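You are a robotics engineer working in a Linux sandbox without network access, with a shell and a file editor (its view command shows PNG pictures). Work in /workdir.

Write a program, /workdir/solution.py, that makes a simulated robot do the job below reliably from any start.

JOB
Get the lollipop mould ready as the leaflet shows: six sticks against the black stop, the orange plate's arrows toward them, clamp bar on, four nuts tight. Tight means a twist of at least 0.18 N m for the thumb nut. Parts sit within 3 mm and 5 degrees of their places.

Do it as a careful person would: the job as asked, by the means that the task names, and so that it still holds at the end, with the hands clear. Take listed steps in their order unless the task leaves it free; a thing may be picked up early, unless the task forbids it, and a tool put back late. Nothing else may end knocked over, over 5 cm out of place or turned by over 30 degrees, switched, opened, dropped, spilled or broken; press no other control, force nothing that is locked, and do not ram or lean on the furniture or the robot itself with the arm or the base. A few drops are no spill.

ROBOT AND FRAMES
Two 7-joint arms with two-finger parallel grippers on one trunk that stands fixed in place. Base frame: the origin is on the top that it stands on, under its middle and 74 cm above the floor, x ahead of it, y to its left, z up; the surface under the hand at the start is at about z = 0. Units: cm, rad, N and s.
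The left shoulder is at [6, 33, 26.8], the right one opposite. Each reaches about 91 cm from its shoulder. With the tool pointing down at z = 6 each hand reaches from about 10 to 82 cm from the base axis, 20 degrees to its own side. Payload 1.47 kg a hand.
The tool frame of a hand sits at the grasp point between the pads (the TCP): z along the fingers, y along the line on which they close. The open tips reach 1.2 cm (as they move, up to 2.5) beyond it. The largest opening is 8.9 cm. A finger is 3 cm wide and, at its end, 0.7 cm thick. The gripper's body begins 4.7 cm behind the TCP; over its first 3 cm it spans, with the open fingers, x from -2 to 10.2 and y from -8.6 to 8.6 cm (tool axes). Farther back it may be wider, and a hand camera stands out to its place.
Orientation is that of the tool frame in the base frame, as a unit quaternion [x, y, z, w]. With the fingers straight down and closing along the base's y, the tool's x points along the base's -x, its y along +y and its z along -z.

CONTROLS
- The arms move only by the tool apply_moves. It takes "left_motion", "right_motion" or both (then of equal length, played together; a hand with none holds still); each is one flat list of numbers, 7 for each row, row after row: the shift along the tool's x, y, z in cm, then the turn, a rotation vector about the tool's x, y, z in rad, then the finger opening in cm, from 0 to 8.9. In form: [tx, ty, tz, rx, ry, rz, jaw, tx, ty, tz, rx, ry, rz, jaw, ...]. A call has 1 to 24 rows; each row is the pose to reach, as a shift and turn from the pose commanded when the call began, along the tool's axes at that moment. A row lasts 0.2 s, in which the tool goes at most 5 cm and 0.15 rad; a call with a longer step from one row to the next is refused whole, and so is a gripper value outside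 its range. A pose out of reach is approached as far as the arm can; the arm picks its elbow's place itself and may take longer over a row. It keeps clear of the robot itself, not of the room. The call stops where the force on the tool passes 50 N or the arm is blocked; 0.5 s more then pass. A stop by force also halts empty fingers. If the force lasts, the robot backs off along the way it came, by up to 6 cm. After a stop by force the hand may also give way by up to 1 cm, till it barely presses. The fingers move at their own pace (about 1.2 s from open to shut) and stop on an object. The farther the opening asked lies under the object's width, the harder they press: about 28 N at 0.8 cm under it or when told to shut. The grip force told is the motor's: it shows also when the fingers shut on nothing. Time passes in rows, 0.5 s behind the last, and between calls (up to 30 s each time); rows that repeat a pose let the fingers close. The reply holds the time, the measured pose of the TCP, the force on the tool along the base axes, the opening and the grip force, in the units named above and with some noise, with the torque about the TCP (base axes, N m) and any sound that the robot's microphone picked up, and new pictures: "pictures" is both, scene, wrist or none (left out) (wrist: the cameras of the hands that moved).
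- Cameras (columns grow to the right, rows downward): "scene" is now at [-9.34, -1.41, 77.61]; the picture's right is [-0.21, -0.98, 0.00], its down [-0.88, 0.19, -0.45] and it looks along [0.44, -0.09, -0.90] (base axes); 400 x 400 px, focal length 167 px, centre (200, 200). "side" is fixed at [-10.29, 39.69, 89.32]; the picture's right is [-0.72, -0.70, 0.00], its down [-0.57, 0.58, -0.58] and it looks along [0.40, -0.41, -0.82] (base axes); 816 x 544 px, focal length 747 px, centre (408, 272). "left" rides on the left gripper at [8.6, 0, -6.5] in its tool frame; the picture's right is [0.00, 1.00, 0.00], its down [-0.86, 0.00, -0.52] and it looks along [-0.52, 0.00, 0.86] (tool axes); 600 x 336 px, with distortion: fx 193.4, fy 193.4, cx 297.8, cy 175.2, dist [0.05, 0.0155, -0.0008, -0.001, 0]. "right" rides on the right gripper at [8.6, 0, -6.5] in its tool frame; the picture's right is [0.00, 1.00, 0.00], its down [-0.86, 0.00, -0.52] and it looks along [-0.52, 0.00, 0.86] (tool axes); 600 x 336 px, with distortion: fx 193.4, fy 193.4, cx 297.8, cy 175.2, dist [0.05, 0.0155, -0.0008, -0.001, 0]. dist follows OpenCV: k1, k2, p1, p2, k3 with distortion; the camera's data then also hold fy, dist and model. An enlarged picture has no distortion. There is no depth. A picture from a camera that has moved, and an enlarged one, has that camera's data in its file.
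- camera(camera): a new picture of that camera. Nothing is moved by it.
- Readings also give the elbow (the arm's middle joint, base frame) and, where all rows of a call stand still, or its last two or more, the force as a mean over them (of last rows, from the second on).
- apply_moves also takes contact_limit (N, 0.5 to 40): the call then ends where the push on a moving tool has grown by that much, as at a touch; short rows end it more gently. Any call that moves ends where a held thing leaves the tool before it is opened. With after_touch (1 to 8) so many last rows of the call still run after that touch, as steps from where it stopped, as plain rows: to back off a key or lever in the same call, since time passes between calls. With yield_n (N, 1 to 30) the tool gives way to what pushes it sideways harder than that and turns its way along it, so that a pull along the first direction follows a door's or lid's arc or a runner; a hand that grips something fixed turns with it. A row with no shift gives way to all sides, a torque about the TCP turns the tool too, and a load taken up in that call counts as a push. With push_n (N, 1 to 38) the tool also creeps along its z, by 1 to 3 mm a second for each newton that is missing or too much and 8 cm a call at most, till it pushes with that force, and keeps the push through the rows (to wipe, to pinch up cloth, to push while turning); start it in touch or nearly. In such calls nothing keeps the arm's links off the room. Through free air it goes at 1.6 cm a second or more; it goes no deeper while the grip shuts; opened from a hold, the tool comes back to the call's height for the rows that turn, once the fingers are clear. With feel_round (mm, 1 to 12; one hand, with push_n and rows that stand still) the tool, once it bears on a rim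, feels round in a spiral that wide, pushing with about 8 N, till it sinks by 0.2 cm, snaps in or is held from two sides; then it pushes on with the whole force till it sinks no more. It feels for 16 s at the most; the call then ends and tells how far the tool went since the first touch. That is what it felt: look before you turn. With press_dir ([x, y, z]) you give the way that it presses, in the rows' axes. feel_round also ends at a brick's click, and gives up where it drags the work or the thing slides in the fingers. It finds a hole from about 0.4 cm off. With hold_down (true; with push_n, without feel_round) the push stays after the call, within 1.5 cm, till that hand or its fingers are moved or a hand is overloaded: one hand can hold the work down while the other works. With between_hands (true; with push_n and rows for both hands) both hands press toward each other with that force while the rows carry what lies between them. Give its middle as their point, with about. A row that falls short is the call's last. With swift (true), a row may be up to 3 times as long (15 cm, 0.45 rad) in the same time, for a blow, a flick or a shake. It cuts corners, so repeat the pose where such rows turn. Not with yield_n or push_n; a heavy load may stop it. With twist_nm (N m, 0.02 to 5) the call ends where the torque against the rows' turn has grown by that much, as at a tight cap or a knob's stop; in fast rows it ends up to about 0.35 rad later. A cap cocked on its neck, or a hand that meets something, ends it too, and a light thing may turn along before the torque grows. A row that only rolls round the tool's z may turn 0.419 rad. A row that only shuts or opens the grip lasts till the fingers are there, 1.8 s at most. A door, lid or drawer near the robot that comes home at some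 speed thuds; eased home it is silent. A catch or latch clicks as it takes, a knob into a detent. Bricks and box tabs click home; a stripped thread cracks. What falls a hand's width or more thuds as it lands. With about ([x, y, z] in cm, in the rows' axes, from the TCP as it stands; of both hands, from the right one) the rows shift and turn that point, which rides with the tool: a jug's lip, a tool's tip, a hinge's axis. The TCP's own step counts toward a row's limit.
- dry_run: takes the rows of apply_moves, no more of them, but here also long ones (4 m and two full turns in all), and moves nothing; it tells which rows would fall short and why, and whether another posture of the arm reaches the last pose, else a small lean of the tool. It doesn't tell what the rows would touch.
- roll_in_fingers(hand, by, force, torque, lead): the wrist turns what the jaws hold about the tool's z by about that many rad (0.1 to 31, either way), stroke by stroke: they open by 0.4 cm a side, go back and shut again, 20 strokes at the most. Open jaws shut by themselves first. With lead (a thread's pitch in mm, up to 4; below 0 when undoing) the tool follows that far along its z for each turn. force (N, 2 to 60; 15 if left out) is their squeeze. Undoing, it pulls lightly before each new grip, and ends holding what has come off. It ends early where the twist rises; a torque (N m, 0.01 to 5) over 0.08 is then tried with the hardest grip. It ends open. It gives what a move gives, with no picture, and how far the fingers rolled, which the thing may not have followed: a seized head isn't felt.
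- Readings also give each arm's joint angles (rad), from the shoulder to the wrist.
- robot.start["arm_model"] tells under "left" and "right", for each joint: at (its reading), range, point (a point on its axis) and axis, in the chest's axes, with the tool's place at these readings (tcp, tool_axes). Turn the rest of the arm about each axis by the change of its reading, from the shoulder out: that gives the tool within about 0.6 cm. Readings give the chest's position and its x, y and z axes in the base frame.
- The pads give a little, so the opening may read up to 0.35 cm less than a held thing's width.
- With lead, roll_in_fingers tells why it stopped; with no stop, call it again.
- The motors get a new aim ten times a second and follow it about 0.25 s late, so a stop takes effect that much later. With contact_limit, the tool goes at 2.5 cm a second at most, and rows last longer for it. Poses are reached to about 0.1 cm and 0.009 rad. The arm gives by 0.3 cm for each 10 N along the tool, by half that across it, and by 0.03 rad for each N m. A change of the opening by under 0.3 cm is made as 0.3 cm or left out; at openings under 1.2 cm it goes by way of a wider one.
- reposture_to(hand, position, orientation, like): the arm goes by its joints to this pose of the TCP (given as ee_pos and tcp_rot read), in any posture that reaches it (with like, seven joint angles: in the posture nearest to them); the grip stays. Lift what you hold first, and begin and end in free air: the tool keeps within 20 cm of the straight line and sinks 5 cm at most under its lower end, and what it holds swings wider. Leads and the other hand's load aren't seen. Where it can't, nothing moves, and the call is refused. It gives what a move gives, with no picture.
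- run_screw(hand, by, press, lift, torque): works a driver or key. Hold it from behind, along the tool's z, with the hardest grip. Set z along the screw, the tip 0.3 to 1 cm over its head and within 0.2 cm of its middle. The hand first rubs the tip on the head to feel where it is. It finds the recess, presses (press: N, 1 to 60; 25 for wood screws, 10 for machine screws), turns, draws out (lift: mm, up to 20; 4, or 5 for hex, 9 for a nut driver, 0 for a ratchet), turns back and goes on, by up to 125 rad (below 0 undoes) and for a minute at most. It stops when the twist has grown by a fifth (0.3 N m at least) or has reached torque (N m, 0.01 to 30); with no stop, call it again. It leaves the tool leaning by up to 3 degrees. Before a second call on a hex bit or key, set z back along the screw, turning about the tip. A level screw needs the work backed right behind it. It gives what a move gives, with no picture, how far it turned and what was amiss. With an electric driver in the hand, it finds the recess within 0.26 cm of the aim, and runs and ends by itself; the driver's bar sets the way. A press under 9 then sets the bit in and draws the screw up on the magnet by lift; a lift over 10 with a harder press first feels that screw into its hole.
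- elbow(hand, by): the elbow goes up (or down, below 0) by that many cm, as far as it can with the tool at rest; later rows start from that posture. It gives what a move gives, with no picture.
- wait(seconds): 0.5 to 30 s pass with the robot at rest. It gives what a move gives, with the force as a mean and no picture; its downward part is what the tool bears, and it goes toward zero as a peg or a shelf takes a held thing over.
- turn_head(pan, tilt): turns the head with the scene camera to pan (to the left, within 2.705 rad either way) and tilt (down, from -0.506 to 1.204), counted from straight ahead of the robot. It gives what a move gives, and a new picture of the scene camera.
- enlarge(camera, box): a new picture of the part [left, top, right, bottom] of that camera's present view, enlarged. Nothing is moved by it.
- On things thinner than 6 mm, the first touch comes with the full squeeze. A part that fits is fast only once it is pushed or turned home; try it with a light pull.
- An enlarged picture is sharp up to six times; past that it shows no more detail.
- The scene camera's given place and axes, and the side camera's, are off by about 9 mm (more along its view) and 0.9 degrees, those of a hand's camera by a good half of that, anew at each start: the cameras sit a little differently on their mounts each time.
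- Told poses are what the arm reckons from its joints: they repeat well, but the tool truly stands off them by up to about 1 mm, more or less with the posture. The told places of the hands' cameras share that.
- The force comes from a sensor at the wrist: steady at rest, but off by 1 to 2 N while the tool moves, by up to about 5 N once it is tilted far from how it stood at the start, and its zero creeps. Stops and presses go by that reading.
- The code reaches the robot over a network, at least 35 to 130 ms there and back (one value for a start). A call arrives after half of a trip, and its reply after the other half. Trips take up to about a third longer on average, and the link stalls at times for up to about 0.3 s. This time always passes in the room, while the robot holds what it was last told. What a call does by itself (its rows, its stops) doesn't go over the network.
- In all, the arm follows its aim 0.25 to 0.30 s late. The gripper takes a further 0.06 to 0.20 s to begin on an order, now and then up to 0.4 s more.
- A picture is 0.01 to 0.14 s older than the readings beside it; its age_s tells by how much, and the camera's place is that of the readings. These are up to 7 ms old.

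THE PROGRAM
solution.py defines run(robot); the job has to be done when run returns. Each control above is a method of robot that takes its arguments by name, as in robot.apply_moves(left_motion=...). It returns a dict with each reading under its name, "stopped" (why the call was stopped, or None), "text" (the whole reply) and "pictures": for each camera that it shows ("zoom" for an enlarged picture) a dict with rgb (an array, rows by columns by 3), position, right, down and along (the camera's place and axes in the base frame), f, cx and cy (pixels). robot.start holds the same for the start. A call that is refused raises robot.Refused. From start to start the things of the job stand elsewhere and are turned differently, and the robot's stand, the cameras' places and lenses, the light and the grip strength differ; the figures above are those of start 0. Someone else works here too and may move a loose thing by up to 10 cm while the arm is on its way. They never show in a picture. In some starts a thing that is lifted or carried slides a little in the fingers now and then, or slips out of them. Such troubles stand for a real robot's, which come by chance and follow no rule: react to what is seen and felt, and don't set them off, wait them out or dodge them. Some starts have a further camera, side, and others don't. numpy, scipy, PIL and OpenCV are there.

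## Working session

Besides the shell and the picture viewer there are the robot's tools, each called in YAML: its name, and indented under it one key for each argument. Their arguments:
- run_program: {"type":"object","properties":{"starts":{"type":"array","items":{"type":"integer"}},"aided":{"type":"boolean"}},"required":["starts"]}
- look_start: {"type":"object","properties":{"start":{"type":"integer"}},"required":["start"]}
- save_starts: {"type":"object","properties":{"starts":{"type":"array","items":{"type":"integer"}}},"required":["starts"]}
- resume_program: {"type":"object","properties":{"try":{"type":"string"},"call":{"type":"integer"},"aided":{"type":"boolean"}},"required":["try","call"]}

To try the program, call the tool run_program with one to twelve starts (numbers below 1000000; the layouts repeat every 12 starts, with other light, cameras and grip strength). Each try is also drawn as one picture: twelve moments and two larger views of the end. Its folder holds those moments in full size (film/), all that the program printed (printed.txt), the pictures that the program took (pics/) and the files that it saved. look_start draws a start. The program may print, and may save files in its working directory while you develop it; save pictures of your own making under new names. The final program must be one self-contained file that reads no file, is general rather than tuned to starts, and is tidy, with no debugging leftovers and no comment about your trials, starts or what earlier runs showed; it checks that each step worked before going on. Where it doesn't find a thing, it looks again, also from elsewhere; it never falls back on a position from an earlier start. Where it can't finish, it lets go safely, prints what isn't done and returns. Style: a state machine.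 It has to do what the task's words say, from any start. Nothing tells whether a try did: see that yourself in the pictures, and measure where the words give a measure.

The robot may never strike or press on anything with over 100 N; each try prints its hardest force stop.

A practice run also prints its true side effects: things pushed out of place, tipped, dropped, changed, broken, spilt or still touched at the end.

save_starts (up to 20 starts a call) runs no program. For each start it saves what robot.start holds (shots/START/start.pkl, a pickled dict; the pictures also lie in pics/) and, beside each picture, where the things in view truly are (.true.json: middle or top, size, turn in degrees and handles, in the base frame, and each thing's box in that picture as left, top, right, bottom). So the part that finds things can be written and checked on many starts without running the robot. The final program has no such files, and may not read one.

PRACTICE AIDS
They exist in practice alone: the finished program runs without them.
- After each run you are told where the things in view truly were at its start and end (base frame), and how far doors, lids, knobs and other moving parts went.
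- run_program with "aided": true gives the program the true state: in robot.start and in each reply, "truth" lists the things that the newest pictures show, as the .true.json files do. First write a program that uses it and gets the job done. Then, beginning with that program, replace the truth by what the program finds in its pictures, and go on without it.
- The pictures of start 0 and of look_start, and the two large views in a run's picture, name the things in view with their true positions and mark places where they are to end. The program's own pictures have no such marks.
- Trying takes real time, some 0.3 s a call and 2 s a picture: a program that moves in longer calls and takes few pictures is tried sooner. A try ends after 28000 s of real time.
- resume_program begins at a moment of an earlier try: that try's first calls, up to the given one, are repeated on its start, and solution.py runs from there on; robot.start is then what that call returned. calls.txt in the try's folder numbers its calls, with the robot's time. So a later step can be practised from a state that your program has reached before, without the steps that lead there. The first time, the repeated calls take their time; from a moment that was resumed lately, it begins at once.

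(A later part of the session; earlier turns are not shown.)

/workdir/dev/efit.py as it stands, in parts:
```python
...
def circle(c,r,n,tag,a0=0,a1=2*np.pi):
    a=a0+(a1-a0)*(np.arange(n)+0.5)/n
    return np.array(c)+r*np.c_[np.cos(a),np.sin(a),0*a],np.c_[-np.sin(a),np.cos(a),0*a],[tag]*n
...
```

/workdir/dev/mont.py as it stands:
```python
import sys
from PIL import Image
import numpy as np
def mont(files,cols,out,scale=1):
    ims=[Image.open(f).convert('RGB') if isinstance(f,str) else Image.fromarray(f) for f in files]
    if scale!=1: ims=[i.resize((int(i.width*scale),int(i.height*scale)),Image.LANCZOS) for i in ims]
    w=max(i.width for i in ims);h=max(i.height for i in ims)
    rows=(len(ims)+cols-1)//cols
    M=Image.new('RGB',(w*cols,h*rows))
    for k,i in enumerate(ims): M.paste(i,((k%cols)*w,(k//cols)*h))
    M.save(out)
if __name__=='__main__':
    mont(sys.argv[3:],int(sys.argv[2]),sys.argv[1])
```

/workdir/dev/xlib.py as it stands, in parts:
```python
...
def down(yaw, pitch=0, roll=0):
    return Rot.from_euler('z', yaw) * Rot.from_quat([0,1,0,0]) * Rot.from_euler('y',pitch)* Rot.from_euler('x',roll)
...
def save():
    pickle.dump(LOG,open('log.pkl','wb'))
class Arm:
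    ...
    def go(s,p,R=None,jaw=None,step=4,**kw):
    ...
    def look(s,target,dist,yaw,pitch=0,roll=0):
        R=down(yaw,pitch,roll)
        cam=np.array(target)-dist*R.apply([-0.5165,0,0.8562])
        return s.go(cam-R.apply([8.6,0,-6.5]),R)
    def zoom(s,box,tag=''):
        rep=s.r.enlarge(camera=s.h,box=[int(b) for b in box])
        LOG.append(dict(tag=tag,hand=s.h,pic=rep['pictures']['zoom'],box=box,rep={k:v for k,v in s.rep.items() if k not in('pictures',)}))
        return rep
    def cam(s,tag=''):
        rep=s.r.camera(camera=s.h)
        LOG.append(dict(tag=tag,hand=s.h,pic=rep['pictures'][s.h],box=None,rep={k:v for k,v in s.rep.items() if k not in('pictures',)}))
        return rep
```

View /workdir/dev/m1.png

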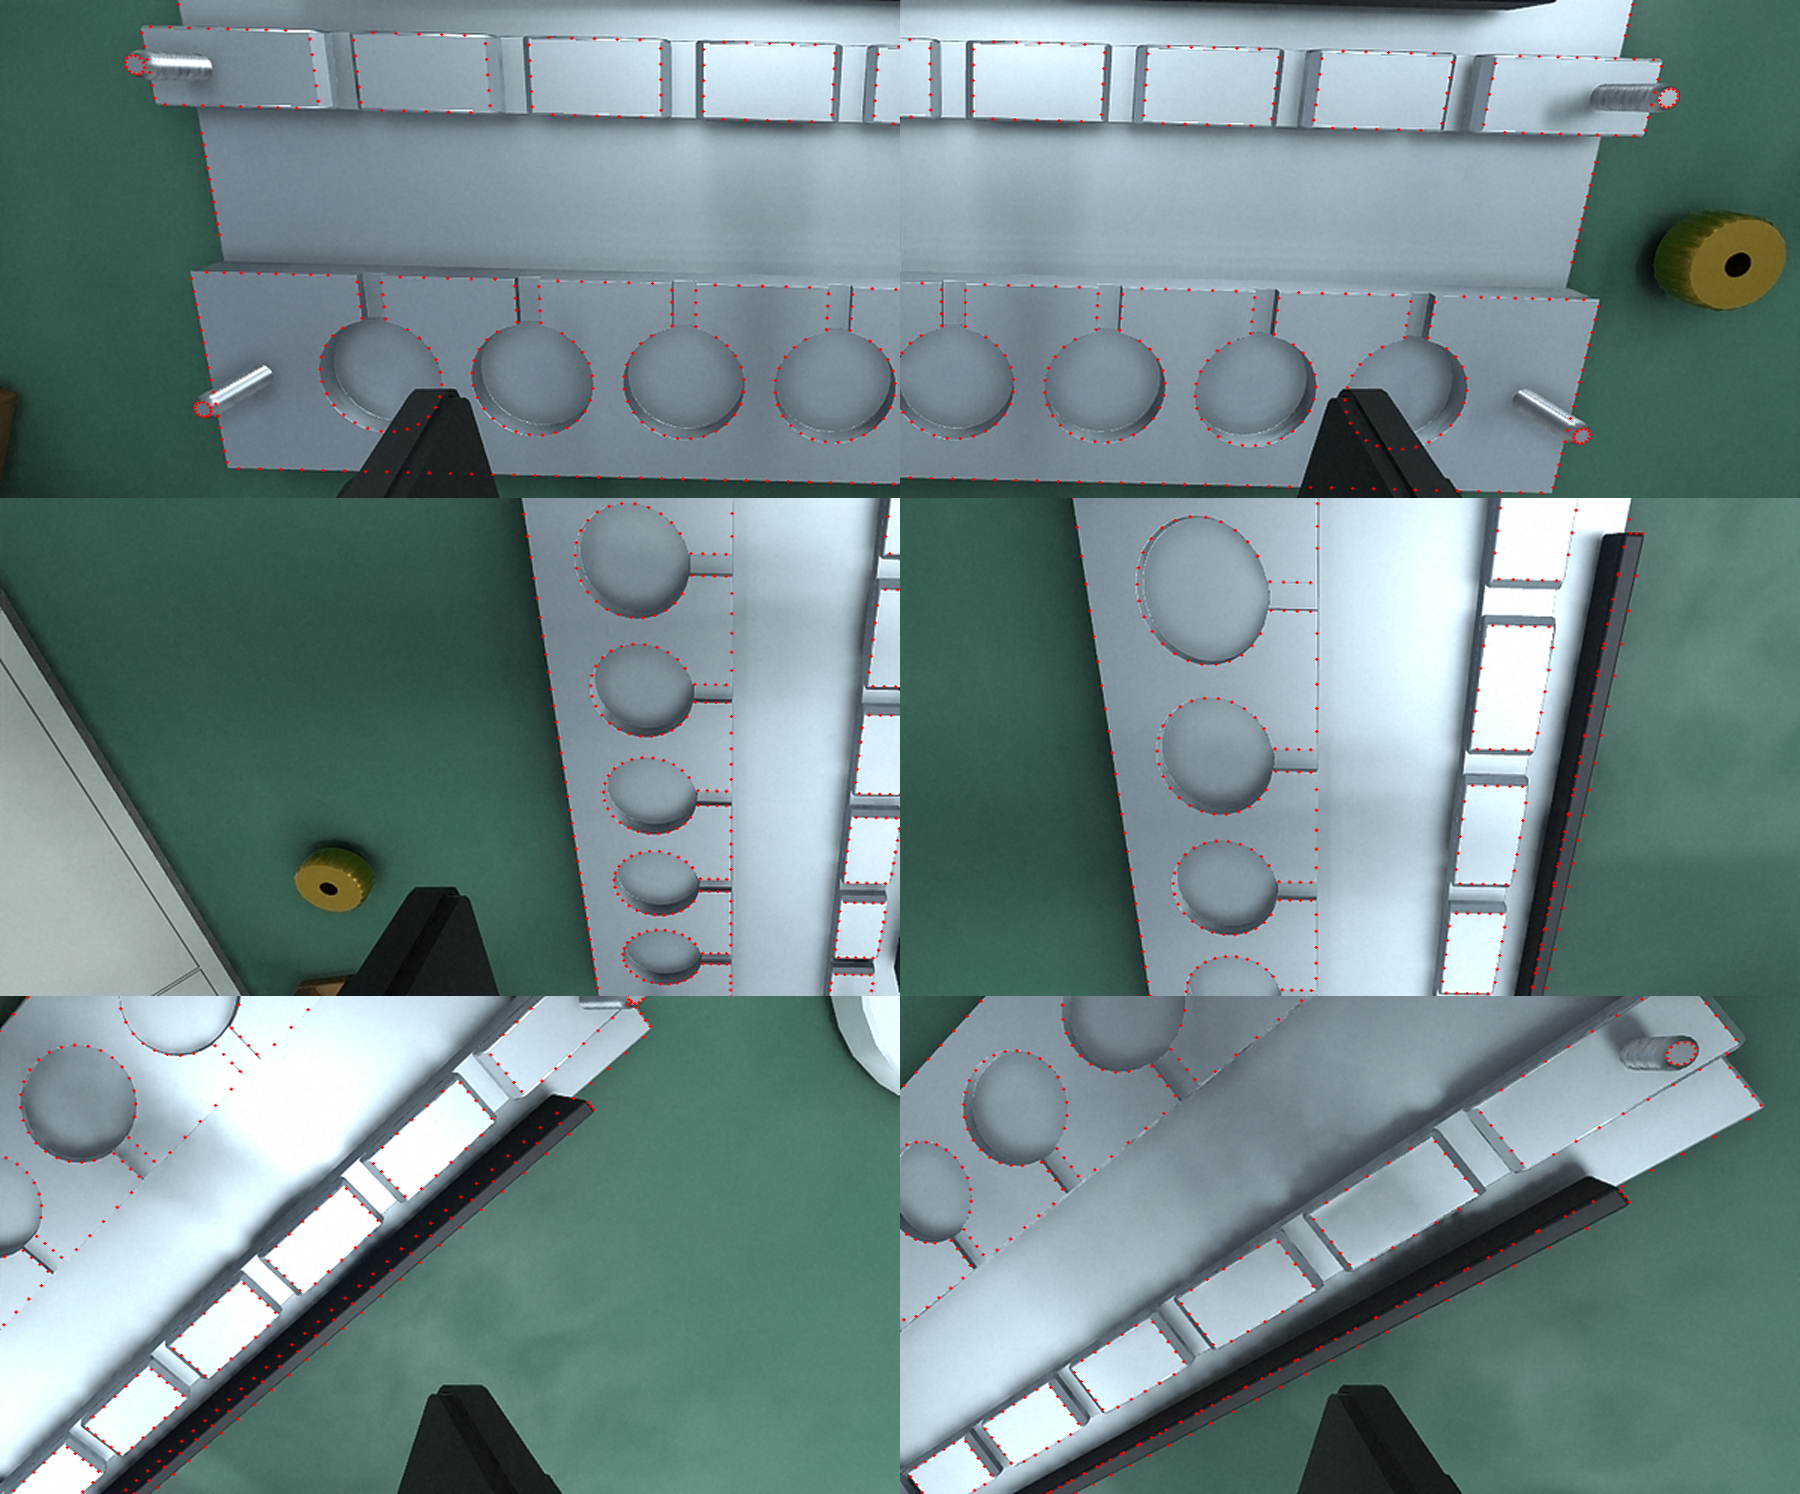

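```bash
cd /workdir && cat dev/xlib.py > solution.py; cat >> solution.py <<'E'
def dry(A,poses):
    rows=[]
    for p,R in poses:
        rows+=list(A.R.inv().apply(np.array(p,float)-A.p))+list((A.R.inv()*R).as_rotvec())+[A.jaw]
    try:
        rep=A.r.dry_run(**{A.h+'_motion':[float(x) for x in rows]})
        print('DRY',A.h,[list(p) for p,_ in poses],{k:v for k,v in rep.items() if k!='pictures'})
    except A.r.Refused as e: print('REF',e)
def run(robot):
    L=Arm(robot,'left'); R=Arm(robot,'right')
    dry(L,[([20,20,15],down(0)),([20,20,4],down(0))])
    dry(L,[([17,35,15],down(1.5)),([17,35,4],down(1.5))])
    dry(L,[([17,35,15],down(3.1)),([17,35,4],down(3.1))])
    dry(L,[([13,-1,15],down(0)),([13,-1,4],down(0))])
    dry(L,[([13,-1,15],down(3.1)),([13,-1,4],down(3.1))])
    dry(R,[([30,0,25],down(-2)),([17,35,15],down(-3)),([17,35,4],down(-3))])
    Rm=Rot.from_euler('z',np.radians(-1));c=np.array([18.7,-8.5,0])
    R.go([30,-8.5,16],down(0),0)
    for name,q in [('block',[5.8,0,0]),('slab',[-0.95,0,0]),('comb',[-3.9,0,0]),('stop',[-6.2,0,0]),('stud',[3.9,-13.1,0]),('table',[9.5,-6,0])]:
        p=c+Rm.apply(q); print(name)
        R.go(p+[0,0,8],down(-np.pi/2 if name!='slab' else 0)); 
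        R.go(p+[0,0,7]);rep=R.go(p+[0,0,2.5],step=0.2,contact_limit=3)
        if not rep['stopped']: R.go(p+[0,0,1.5],step=0.1,contact_limit=3)
        R.go(p+[0,0,9])
    R.go([30,-20,16],down(-1.57),8.9)
    R.look([5,0,12],28,-2.3,-0.6);R.cam('mast')
    R.go([30,-30,16],down(-1.57),8.9)
    c=np.array([28.5,-42.2,2])
    for yaw,pitch,roll,dist in [(-1.57,0.2,0,22),(-0.42,0.2,0,18),(-0.42,-0.2,0,20),(-2,0.5,0,20),(-3.5,0.0,0,18),(-3.5,0.5,0,18)]:
        R.look(c,dist,yaw,pitch,roll)
        R.zoom([100,63,500,287],'plate')
        R.zoom([100,100,300,250],'plate')
        R.zoom([300,100,500,250],'plate')
        R.zoom([200,40,400,190],'plate')
        R.zoom([200,150,400,300],'plate')
    save()
    c=np.array([30.4,30.5,0.8])
    for yaw,pitch,dist in [(0,0.2,16),(1.57,0.2,15),(3.1,0.2,15),(3.1,-0.3,17)]:
        L.look(c,dist,yaw,pitch); L.zoom([250,147,350,203],'nut')
    c=np.array([34,15.2,1.9])
    for yaw,pitch,dist in [(1.7,0.2,20),(1,0.2,20),(0.17,0.4,17),(0.17,-0.1,18)]:
        L.look(c,dist,yaw,pitch); L.zoom([150,84,450,252],'rest')
    save()
E
```

```text
(no output)
```

run_program:
  starts: [0]

```text
start 0: the program ran to its end; ended at 94 s after 89 calls; force stops 0; side effects: none; picture: runs/004_start0/film.png
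truly, at the start (base frame, cm): lollipop mould base middle [18.7, -8.5, 2.0], turned -91.0 degrees; lollipop stick middle [32.4, 24.1, 1.9], turned -80.0 degrees; lollipop stick middle [33.0, 20.5, 1.9], turned -80.0 degrees; lollipop stick middle [33.7, 17.0, 1.9], turned -80.0 degrees; lollipop stick middle [34.3, 13.5, 1.9], turned -80.0 degrees; lollipop stick middle [34.9, 9.9, 1.9], turned -80.0 degrees; lollipop stick middle [35.6, 6.4, 1.9], turned -80.0 degrees; mould top plate middle [31.6, -43.6, 1.9], turned -114.0 degrees; clamp bar middle [24.3, -40.3, 1.8], turned -114.0 degrees; thumb nut middle [30.4, 30.5, 0.8], turned -100.0 degrees; thumb nut middle [16.9, 14.9, 0.8], turned -102.0 degrees; thumb nut middle [19.2, 9.8, 0.8], turned -81.0 degrees; thumb nut middle [35.3, -2.0, 0.8], turned -116.0 degrees; mould leaflet middle [52.0, -7.2, 13.3], turned -90.0 degrees; stick rest middle [34.0, 15.2, 1.1], turned -80.0 degrees; cocoa butter tub middle [63.5, 23.5, 4.8], turned -90.0 degrees
truly, at the end (base frame, cm): lollipop mould base middle [18.7, -8.5, 2.0], turned -91.0 degrees; lollipop stick middle [32.4, 24.1, 1.9], turned -80.0 degrees; lollipop stick middle [33.0, 20.5, 1.9], turned -80.0 degrees; lollipop stick middle [33.7, 17.0, 1.9], turned -80.0 degrees; lollipop stick middle [34.3, 13.5, 1.9], turned -80.0 degrees; lollipop stick middle [34.9, 9.9, 1.9], turned -80.0 degrees; lollipop stick middle [35.6, 6.4, 1.9], turned -80.0 degrees; mould top plate middle [31.6, -43.6, 1.9], turned -114.0 degrees; clamp bar middle [24.3, -40.3, 1.8], turned -114.0 degrees; thumb nut middle [30.4, 30.5, 0.8], turned -100.0 degrees; thumb nut middle [16.9, 14.9, 0.8], turned -102.0 degrees; thumb nut middle [19.2, 9.8, 0.8], turned -81.0 degrees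; thumb nut middle [35.3, -2.0, 0.8], turned -116.0 degrees; stick rest middle [34.0, 15.2, 1.1], turned -80.0 degrees; plate rest middle [27.9, -42.0, 0.7], turned -114.0 degrees; mould leaflet middle [52.0, -7.2, 13.3], turned -90.0 degrees
76]
right [14.8  10.97 23.11] err [-0.13  0.08  4.98] [ 0.0014 -0.0016 -0.0032] None [-0.2, 0.2, -0.3] 8.88 [0.508, 0.576, 1.03, 1.414, -0.103, 1.883, 0.73]
right [ 30. -30.  16.] err [-0.11 -0.04  5.  ] [-0.0028 -0.0028 -0.0022] None [-0.2, 0.4, 0.1] 8.88 [0.04, -0.846, 0.073, 2.766, 0.054, 1.218, -1.499]
right [ 28.5  -41.94  14.64] err [-0.01  0.01  5.13] [-0.0045 -0.0024 -0.0053] None [0.0, 0.3, 0.0] 8.88 [-0.113, -0.787, -0.374, 2.738, -0.084, 1.225, -1.909]
right [ 29.49 -42.64  10.87] err [-0.04  0.03  5.04] [ 0.0023 -0.0018  0.0024] None [-0.2, 0.1, -0.1] 8.88 [0.195, -0.6, -0.562, 2.683, -0.29, 1.203, -2.843]
right [ 25.02 -40.65  12.07] err [-0.08 -0.    5.03] [-0.0067 -0.0014 -0.0018] None [0.0, 0.0, -0.2] 8.88 [-0.026, -1.375, -0.349, 3.081, -0.428, 1.244, -2.749]
right [ 27.01 -45.45  12.15] err [-0.02  0.05  5.08] [-0.0019  0.0019 -0.0031] None [-0.2, 0.6, 0.3] 8.88 [-0.264, -0.726, -0.637, 2.773, 0.073, 1.148, -1.911]
right [ 29.15 -42.44  10.91] err [0.02 0.04 5.04] [-0.0066 -0.0029 -0.0015] None [0.0, 0.3, 0.0] 8.88 [-0.625, -0.763, 0.246, 2.861, 0.192, 1.03, -0.185]
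right [ 25.07 -40.92  10.15] err [ 1.   -0.43  5.28] [ 0.0449  0.1178 -0.0015] None [0.2, 0.4, -0.1] 8.88 [0.436, -2.011, -0.853, 3.157, -1.119, 1.731, 0.731]
left [32.16 30.5   7.79] err [-0.08  0.01  0.03] [ 0.0018  0.0043 -0.0022] None [0.1, -0.5, 0.3] 8.88 [1.25, -0.703, -1.23, 2.728, -0.724, 1.07, -2.48]
left [30.4  32.6   6.85] err [-0.06  0.02 -0.04] [0.0016 0.003  0.0019] None [-0.5, -0.8, 0.5] 8.88 [0.649, -0.695, -0.997, 2.981, -0.585, 0.724, -1.309]
left [28.31 30.59  6.85] err [-0.01  0.06 -0.01] [-0.0023  0.0037  0.0052] None [-0.2, -1.0, 0.2] 8.88 [0.82, -1.333, -1.204, 3.152, -1.354, 1.192, 0.836]
left [32.95 30.39  8.44] err [ 0.01 -0.   -0.03] [-0.0019  0.0053  0.0014] None [-0.1, -0.7, 0.3] 8.88 [1.518, -1.037, -1.401, 2.574, -0.897, 1.412, 0.815]
left [33.95 15.61 12.66] err [-0.02  0.03  0.01] [ 0.0024  0.003  -0.0014] None [-0.2, -0.1, 0.2] 8.88 [1.775, -1.323, -1.262, 2.681, -1.162, 1.286, -0.112]
left [34.22 15.55 12.66] err [-0.02 -0.03 -0.01] [ 0.0032 -0.0019  0.0019] None [-1.0, -1.1, 0.3] 8.88 [1.899, -1.41, -1.293, 2.56, -1.112, 1.449, -0.806]
left [36.93 15.7   9.39] err [-0.02  0.02  0.  ] [ 0.0013  0.0043 -0.0007] None [0.0, -0.7, -0.2] 8.88 [2.15, -1.504, -1.443, 2.232, -1.038, 1.686, -1.686]
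left [32.44 14.93 10.7 ] err [-0.04  0.06 -0.03] [ 0.0034 -0.0001  0.0026] None [0.4, -1.3, -0.2] 8.88 [2.032, -1.41, -1.265, 2.67, -1.325, 1.585, -1.388]
```

```bash
cd /workdir && grep -E "^(left|right) \[|^DRY|^REF|^[a-z]+$" runs/004_start0/printed.txt | sed 's/stopped in row.*as the tool got/STOP/' | cut -c1-700
```

```text
DRY left [[20, 20, 15], [20, 20, 4]] {'stopped': None, 'text': 'every row is in reach', 'every row is in reach': ''}
DRY left [[17, 35, 15], [17, 35, 4]] {'stopped': None, 'text': "left hand would fall short: row 1, 2 (row 1: the arm would meet the robot's body; short by 4.8 cm and 0.227 rad; no clear posture reaches the last pose from here)", 'left hand would fall short': "row 1, 2 (row 1: the arm would meet the robot's body; short by 4.8 cm and 0.227 rad; no clear posture reaches the last pose from here)"}
DRY left [[17, 35, 15], [17, 35, 4]] {'stopped': None, 'text': "left hand would fall short: row 1, 2 (row 1: the arm would meet the robot's body; short by 1.5 cm and 0.14 rad; no clear posture reaches the last pose from here; it does with the tool turned by [0.017, 0.262, 0.0] rad about the base axes)", 'left hand would fall short': "row 1, 2 (row 1: the arm would meet the robot's body; short by 1.5 cm and 0.14 rad; no clear posture reaches the last pose from here; it does with the tool turned by [0.017, 0.262, 0.0] rad about the base axes)"}
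DRY left [[13, -1, 15], [13, -1, 4]] {'stopped': None, 'text': 'every row is in reach', 'every row is in reach': ''}
DRY left [[13, -1, 15], [13, -1, 4]] {'stopped': None, 'text': 'every row is in reach', 'every row is in reach': ''}
DRY right [[30, 0, 25], [17, 35, 15], [17, 35, 4]] {'stopped': None, 'text': 'right hand would fall short: row 2, 3 (row 2: the arm would meet the other arm; short by 5.7 cm and 0.14 rad; no clear posture reaches the last pose from here; it does with the tool turned by [0.314, 0.419, 0.0] rad about the base axes)', 'right hand would fall short': 'row 2, 3 (row 2: the arm would meet the other arm; short by 5.7 cm and 0.14 rad; no clear posture reaches the last pose from here; it does with the tool turned by [0.314, 0.419, 0.0] rad about the base axes)'}
right [30.  -8.5 16. ] err [-0.03 -0.03 -0.02] [-0.004  0.    -0.004] None [0.0, 0.2, 0.2] 0.0 [0.592, -0.346, 0.202, 2.59, 0.084, 0.895, -2.409]
block
right [24.5 -8.6  8. ] err [ 0.04 -0.05 -0.01] [-0.      0.0028 -0.    ] None [0.0, 0.6, 0.1] 0.0 [0.431, -0.311, 0.534, 2.801, 0.269, 0.628, -0.848]
right [24.5 -8.6  7. ] err [ 0.02 -0.01  0.08] [-0.0014  0.0014 -0.    ] None [0.1, 0.1, 0.0] 0.0 [0.422, -0.272, 0.545, 2.808, 0.257, 0.586, -0.838]
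right [24.5 -8.6  2.5] err [ 0.01 -0.02  1.93] [-0.0014  0.0014  0.0014] STOP [-0.3, 0.2, 0.6] 0.0 [0.391, -0.162, 0.572, 2.824, 0.199, 0.463, -0.792]
right [24.5 -8.6  9. ] err [-0.04  0.04  0.  ] [ 0.0014 -0.0014  0.    ] None [0.0, 0.6, 0.3] 0.0 [0.443, -0.346, 0.52, 2.794, 0.276, 0.67, -0.853]
slab
right [17.75 -8.48  8.  ] err [-0.03  0.02 -0.01] [ 0.004 -0.002  0.004] None [0.1, 0.1, 0.2] 0.0 [0.88, -0.426, 0.29, 2.92, 0.199, 0.637, -2.161]
right [17.75 -8.48  7.  ] err [-0.04  0.01  0.  ] [0.002 0.    0.   ] None [0.0, 0.2, 0.1] 0.0 [0.876, -0.386, 0.295, 2.929, 0.199, 0.59, -2.157]
right [17.75 -8.48  2.5 ] err [-0.02  0.    0.94] [0.002 0.    0.   ] STOP [-0.2, -0.1, 0.9] 0.0 [0.855, -0.22, 0.318, 2.948, 0.175, 0.408, -2.136]
right [17.75 -8.48  9.  ] err [-0.03  0.03  0.01] [ 0.004 -0.002  0.002] None [0.3, 0.4, 0.2] 0.0 [0.887, -0.464, 0.278, 2.911, 0.195, 0.682, -2.159]
comb
right [14.8  -8.43  8.  ] err [ 0.08 -0.02 -0.04] [-0.0042 -0.0042 -0.0028] None [-0.1, 0.3, 0.0] 0.0 [0.677, -0.541, 0.661, 2.934, 0.496, 0.716, -0.691]
right [14.8  -8.43  7.  ] err [-0.04 -0.03 -0.05] [-0.0028 -0.0028 -0.    ] None [0.0, 0.2, 0.1] 0.0 [0.674, -0.497, 0.679, 2.944, 0.501, 0.663, -0.689]
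right [14.8  -8.43  2.5 ] err [0.03 0.08 2.21] [-0.0028 -0.0028 -0.    ] STOP [0.2, -0.1, 1.1] 0.0 [0.644, -0.379, 0.719, 2.957, 0.492, 0.532, -0.679]
right [14.8  -8.43  9.  ] err [ 0.02 -0.13  0.01] [ 0.0014 -0.0014  0.    ] None [0.0, 0.1, 0.2] 0.0 [0.695, -0.59, 0.632, 2.929, 0.487, 0.768, -0.693]
stop
right [12.5  -8.39  8.  ] err [-0.01 -0.15  0.01] [ 0.0057  0.0028 -0.    ] None [0.2, -0.1, -0.1] 0.0 [0.763, -0.593, 0.672, 2.96, 0.546, 0.74, -0.646]
right [12.5  -8.39  7.  ] err [ 0.01 -0.06  0.  ] [ 0.0057  0.0028 -0.    ] None [-0.1, 0.2, 0.5] 0.0 [0.754, -0.543, 0.689, 2.967, 0.553, 0.684, -0.648]
right [12.5  -8.39  2.5 ] err [ 0.03 -0.04  2.44] [ 0.0042  0.0042 -0.    ] STOP [0.1, -0.1, 0.9] 0.0 [0.735, -0.433, 0.728, 2.979, 0.559, 0.562, -0.642]
right [12.5  -8.39  9.  ] err [-0.04 -0.05  0.07] [ 0.     -0.0028 -0.    ] None [-0.1, 0.7, 0.3] 0.0 [0.77, -0.632, 0.649, 2.946, 0.529, 0.792, -0.639]
stud
right [ 22.37 -21.67   8.  ] err [-0.09 -0.07  0.02] [0.0028 0.0028 0.0014] None [0.0, 0.1, -0.2] 0.0 [0.443, -0.843, 0.25, 3.149, 0.255, 0.838, -1.133]
right [ 22.37 -21.67   7.  ] err [-0.06 -0.04  0.07] [-0.0014 -0.0014  0.0028] None [-0.1, 0.2, 0.2] 0.0 [0.415, -0.801, 0.316, 3.157, 0.318, 0.785, -1.161]
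right [ 22.37 -21.67   2.5 ] err [-0.08 -0.04  3.97] [-0.0014 -0.0014 -0.    ] None [0.1, -0.1, 0.1] 0.0 [0.354, -0.784, 0.419, 3.161, 0.424, 0.766, -1.225]
right [ 22.37 -21.67   1.5 ] err [-0.07 -0.03  4.98] [-0.0014 -0.0014  0.0028] None [-0.1, -0.1, 0.2] 0.0 [0.356, -0.784, 0.419, 3.161, 0.424, 0.766, -1.225]
right [ 22.37 -21.67   9.  ] err [-0.11 -0.04  4.99] [ 0.     -0.0028 -0.    ] None [-0.2, 0.0, 0.1] 0.0 [0.316, -1.049, 0.326, 3.03, 0.307, 1.152, -1.216]
table
right [ 28.09 -14.66   8.  ] err [-0.    0.    4.95] [-0.0042  0.0014 -0.    ] None [0.1, 0.5, 0.0] 0.0 [0.246, -0.545, 0.471, 2.798, 0.311, 0.869, -1.121]
right [ 28.09 -14.66   7.  ] err [-0.07  0.    4.99] [-0.0028 -0.      0.0028] None [0.0, 0.1, 0.1] 0.0 [0.25, -0.524, 0.478, 2.817, 0.316, 0.827, -1.119]
right [ 28.09 -14.66   2.5 ] err [-0.03 -0.03  5.  ] [-0.0028 -0.      0.0028] None [-0.1, 0.3, 0.1] 0.0 [0.208, -0.375, 0.553, 2.868, 0.332, 0.625, -1.115]
right [ 28.09 -14.66   1.5 ] err [-0.07 -0.01  5.01] [-0.0028 -0.      0.0028] None [-0.1, 0.2, 0.1] 0.0 [0.201, -0.333, 0.565, 2.876, 0.325, 0.576, -1.107]
right [ 28.09 -14.66   9.  ] err [-0.06 -0.05  5.01] [ 0.     -0.0028  0.0014] None [-0.4, 0.1, 0.0] 0.0 [0.243, -0.585, 0.468, 2.789, 0.318, 0.908, -1.129]
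right [ 30. -20.  16.] err [-0.1  -0.01  5.07] [-0.0042 -0.0014  0.002 ] None [0.1, 0.0, 0.3] 8.88 [0.154, -0.731, 0.304, 2.683, 0.215, 1.176, -1.276]
right [14.8  10.97 23.11] err [-0.13  0.08  4.98] [ 0.0014 -0.0016 -0.0032] None [-0.2, 0.2, -0.3] 8.88 [0.508, 0.576, 1.03, 1.414, -0.103, 1.883, 0.73]
right [ 30. -30.  16.] err [-0.11 -0.04  5.  ] [-0.0028 -0.0028 -0.0022] None [-0.2, 0.4, 0.1] 8.88 [0.04, -0.846, 0.073, 2.766, 0.054, 1.218, -1.499]
right [ 28.5  -41.94  14.64] err [-0.01  0.01  5.13] [-0.0045 -0.0024 -0.0053] None [0.0, 0.3, 0.0] 8.88 [-0.113, -0.787, -0.374, 2.738, -0.084, 1.225, -1.909]
right [ 29.49 -42.64  10.87] err [-0.04  0.03  5.04] [ 0.0023 -0.0018  0.0024] None [-0.2, 0.1, -0.1] 8.88 [0.195, -0.6, -0.562, 2.683, -0.29, 1.203, -2.843]
right [ 25.02 -40.65  12.07] err [-0.08 -0.    5.03] [-0.0067 -0.0014 -0.0018] None [0.0, 0.0, -0.2] 8.88 [-0.026, -1.375, -0.349, 3.081, -0.428, 1.244, -2.749]
right [ 27.01 -45.45  12.15] err [-0.02  0.05  5.08] [-0.0019  0.0019 -0.0031] None [-0.2, 0.6, 0.3] 8.88 [-0.264, -0.726, -0.637, 2.773, 0.073, 1.148, -1.911]
right [ 29.15 -42.44  10.91] err [0.02 0.04 5.04] [-0.0066 -0.0029 -0.0015] None [0.0, 0.3, 0.0] 8.88 [-0.625, -0.763, 0.246, 2.861, 0.192, 1.03, -0.185]
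right [ 25.07 -40.92  10.15] err [ 1.   -0.43  5.28] [ 0.0449  0.1178 -0.0015] None [0.2, 0.4, -0.1] 8.88 [0.436, -2.011, -0.853, 3.157, -1.119, 1.731, 0.731]
left [32.16 30.5   7.79] err [-0.08  0.01  0.03] [ 0.0018  0.0043 -0.0022] None [0.1, -0.5, 0.3] 8.88 [1.25, -0.703, -1.23, 2.728, -0.724, 1.07, -2.48]
left [30.4  32.6   6.85] err [-0.06  0.02 -0.04] [0.0016 0.003  0.0019] None [-0.5, -0.8, 0.5] 8.88 [0.649, -0.695, -0.997, 2.981, -0.585, 0.724, -1.309]
left [28.31 30.59  6.85] err [-0.01  0.06 -0.01] [-0.0023  0.0037  0.0052] None [-0.2, -1.0, 0.2] 8.88 [0.82, -1.333, -1.204, 3.152, -1.354, 1.192, 0.836]
left [32.95 30.39  8.44] err [ 0.01 -0.   -0.03] [-0.0019  0.0053  0.0014] None [-0.1, -0.7, 0.3] 8.88 [1.518, -1.037, -1.401, 2.574, -0.897, 1.412, 0.815]
left [33.95 15.61 12.66] err [-0.02  0.03  0.01] [ 0.0024  0.003  -0.0014] None [-0.2, -0.1, 0.2] 8.88 [1.775, -1.323, -1.262, 2.681, -1.162, 1.286, -0.112]
left [34.22 15.55 12.66] err [-0.02 -0.03 -0.01] [ 0.0032 -0.0019  0.0019] None [-1.0, -1.1, 0.3] 8.88 [1.899, -1.41, -1.293, 2.56, -1.112, 1.449, -0.806]
left [36.93 15.7   9.39] err [-0.02  0.02  0.  ] [ 0.0013  0.0043 -0.0007] None [0.0, -0.7, -0.2] 8.88 [2.15, -1.504, -1.443, 2.232, -1.038, 1.686, -1.686]
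left [32.44 14.93 10.7 ] err [-0.04  0.06 -0.03] [ 0.0034 -0.0001  0.0026] None [0.4, -1.3, -0.2] 8.88 [2.032, -1.41, -1.265, 2.67, -1.325, 1.585, -1.388]
```

```bash
cd /workdir && cat > dev/showlog.py <<'E'
import sys,pickle; sys.path.insert(0,'dev')
from mont import mont
log=pickle.load(open(sys.argv[1]+'/log.pkl','rb'))
print([(i,e['tag']) for i,e in enumerate(log)] if len(sys.argv)<4 else '')
if len(sys.argv)>3: mont([log[int(i)]['pic']['rgb'] for i in sys.argv[3:]],int(sys.argv[2]),'dev/m1.png')
E
python3 dev/showlog.py runs/004_start0 3 0 1 6 7 8 10 16 21 22 31 32 34 35 37 38
```

```text
(no output)
```

View /workdir/dev/m1.png

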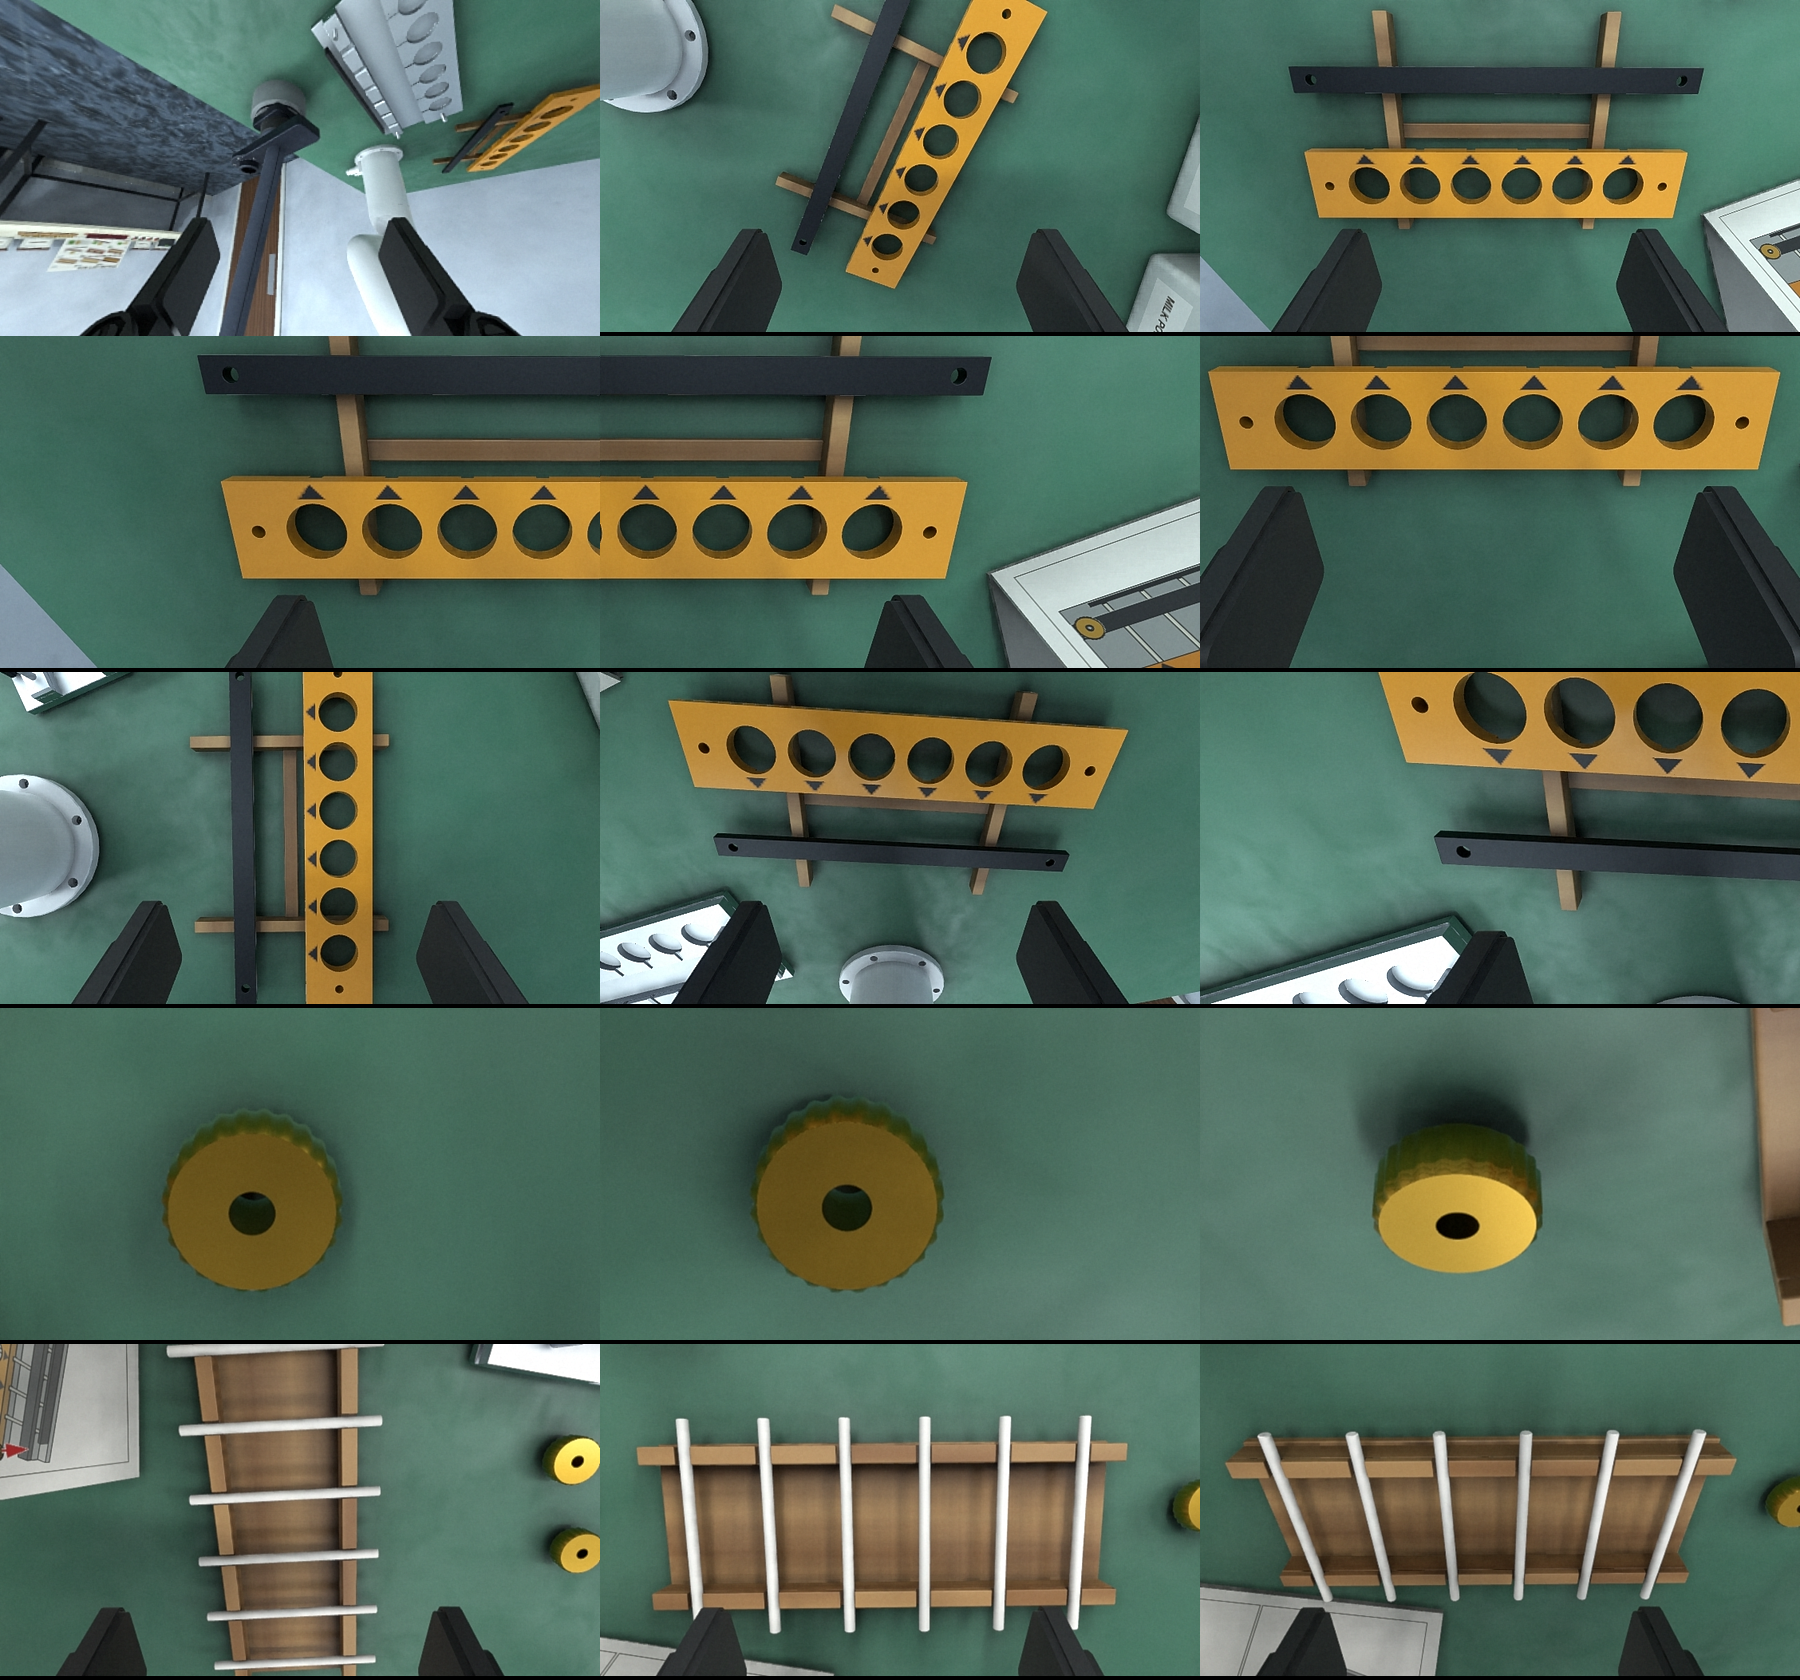

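```bash
cd /workdir && cat > dev/grid.py <<'E'
import sys,pickle,cv2,numpy as np; sys.path.insert(0,'dev')
from mont import mont
ims=[]
for s in (0,10,4,5):
    p=pickle.load(open(f'shots/{s}/start.pkl','rb'))['pictures']['scene']
    k=2.2;im=cv2.resize(p['rgb'],None,fx=k,fy=k,interpolation=cv2.INTER_CUBIC)
    Rc=np.array([p['right'],p['down'],p['along']]).T
    for x in range(-20,81,20):
        for y in range(-100,101,20):
            q=(np.array([x,y,0])-p['position'])@Rc
            u=(int(k*(p['f']*q[0]/q[2]+p['cx'])),int(k*(p['f']*q[1]/q[2]+p['cy'])))
            cv2.circle(im,u,2,(255,0,0),-1);cv2.putText(im,f'{x},{y}',u,0,0.35,(255,255,0),1)
    ims.append(im)
mont(ims,2,'dev/m1.png')
E
python3 dev/grid.py
```

```text
(no output)
```

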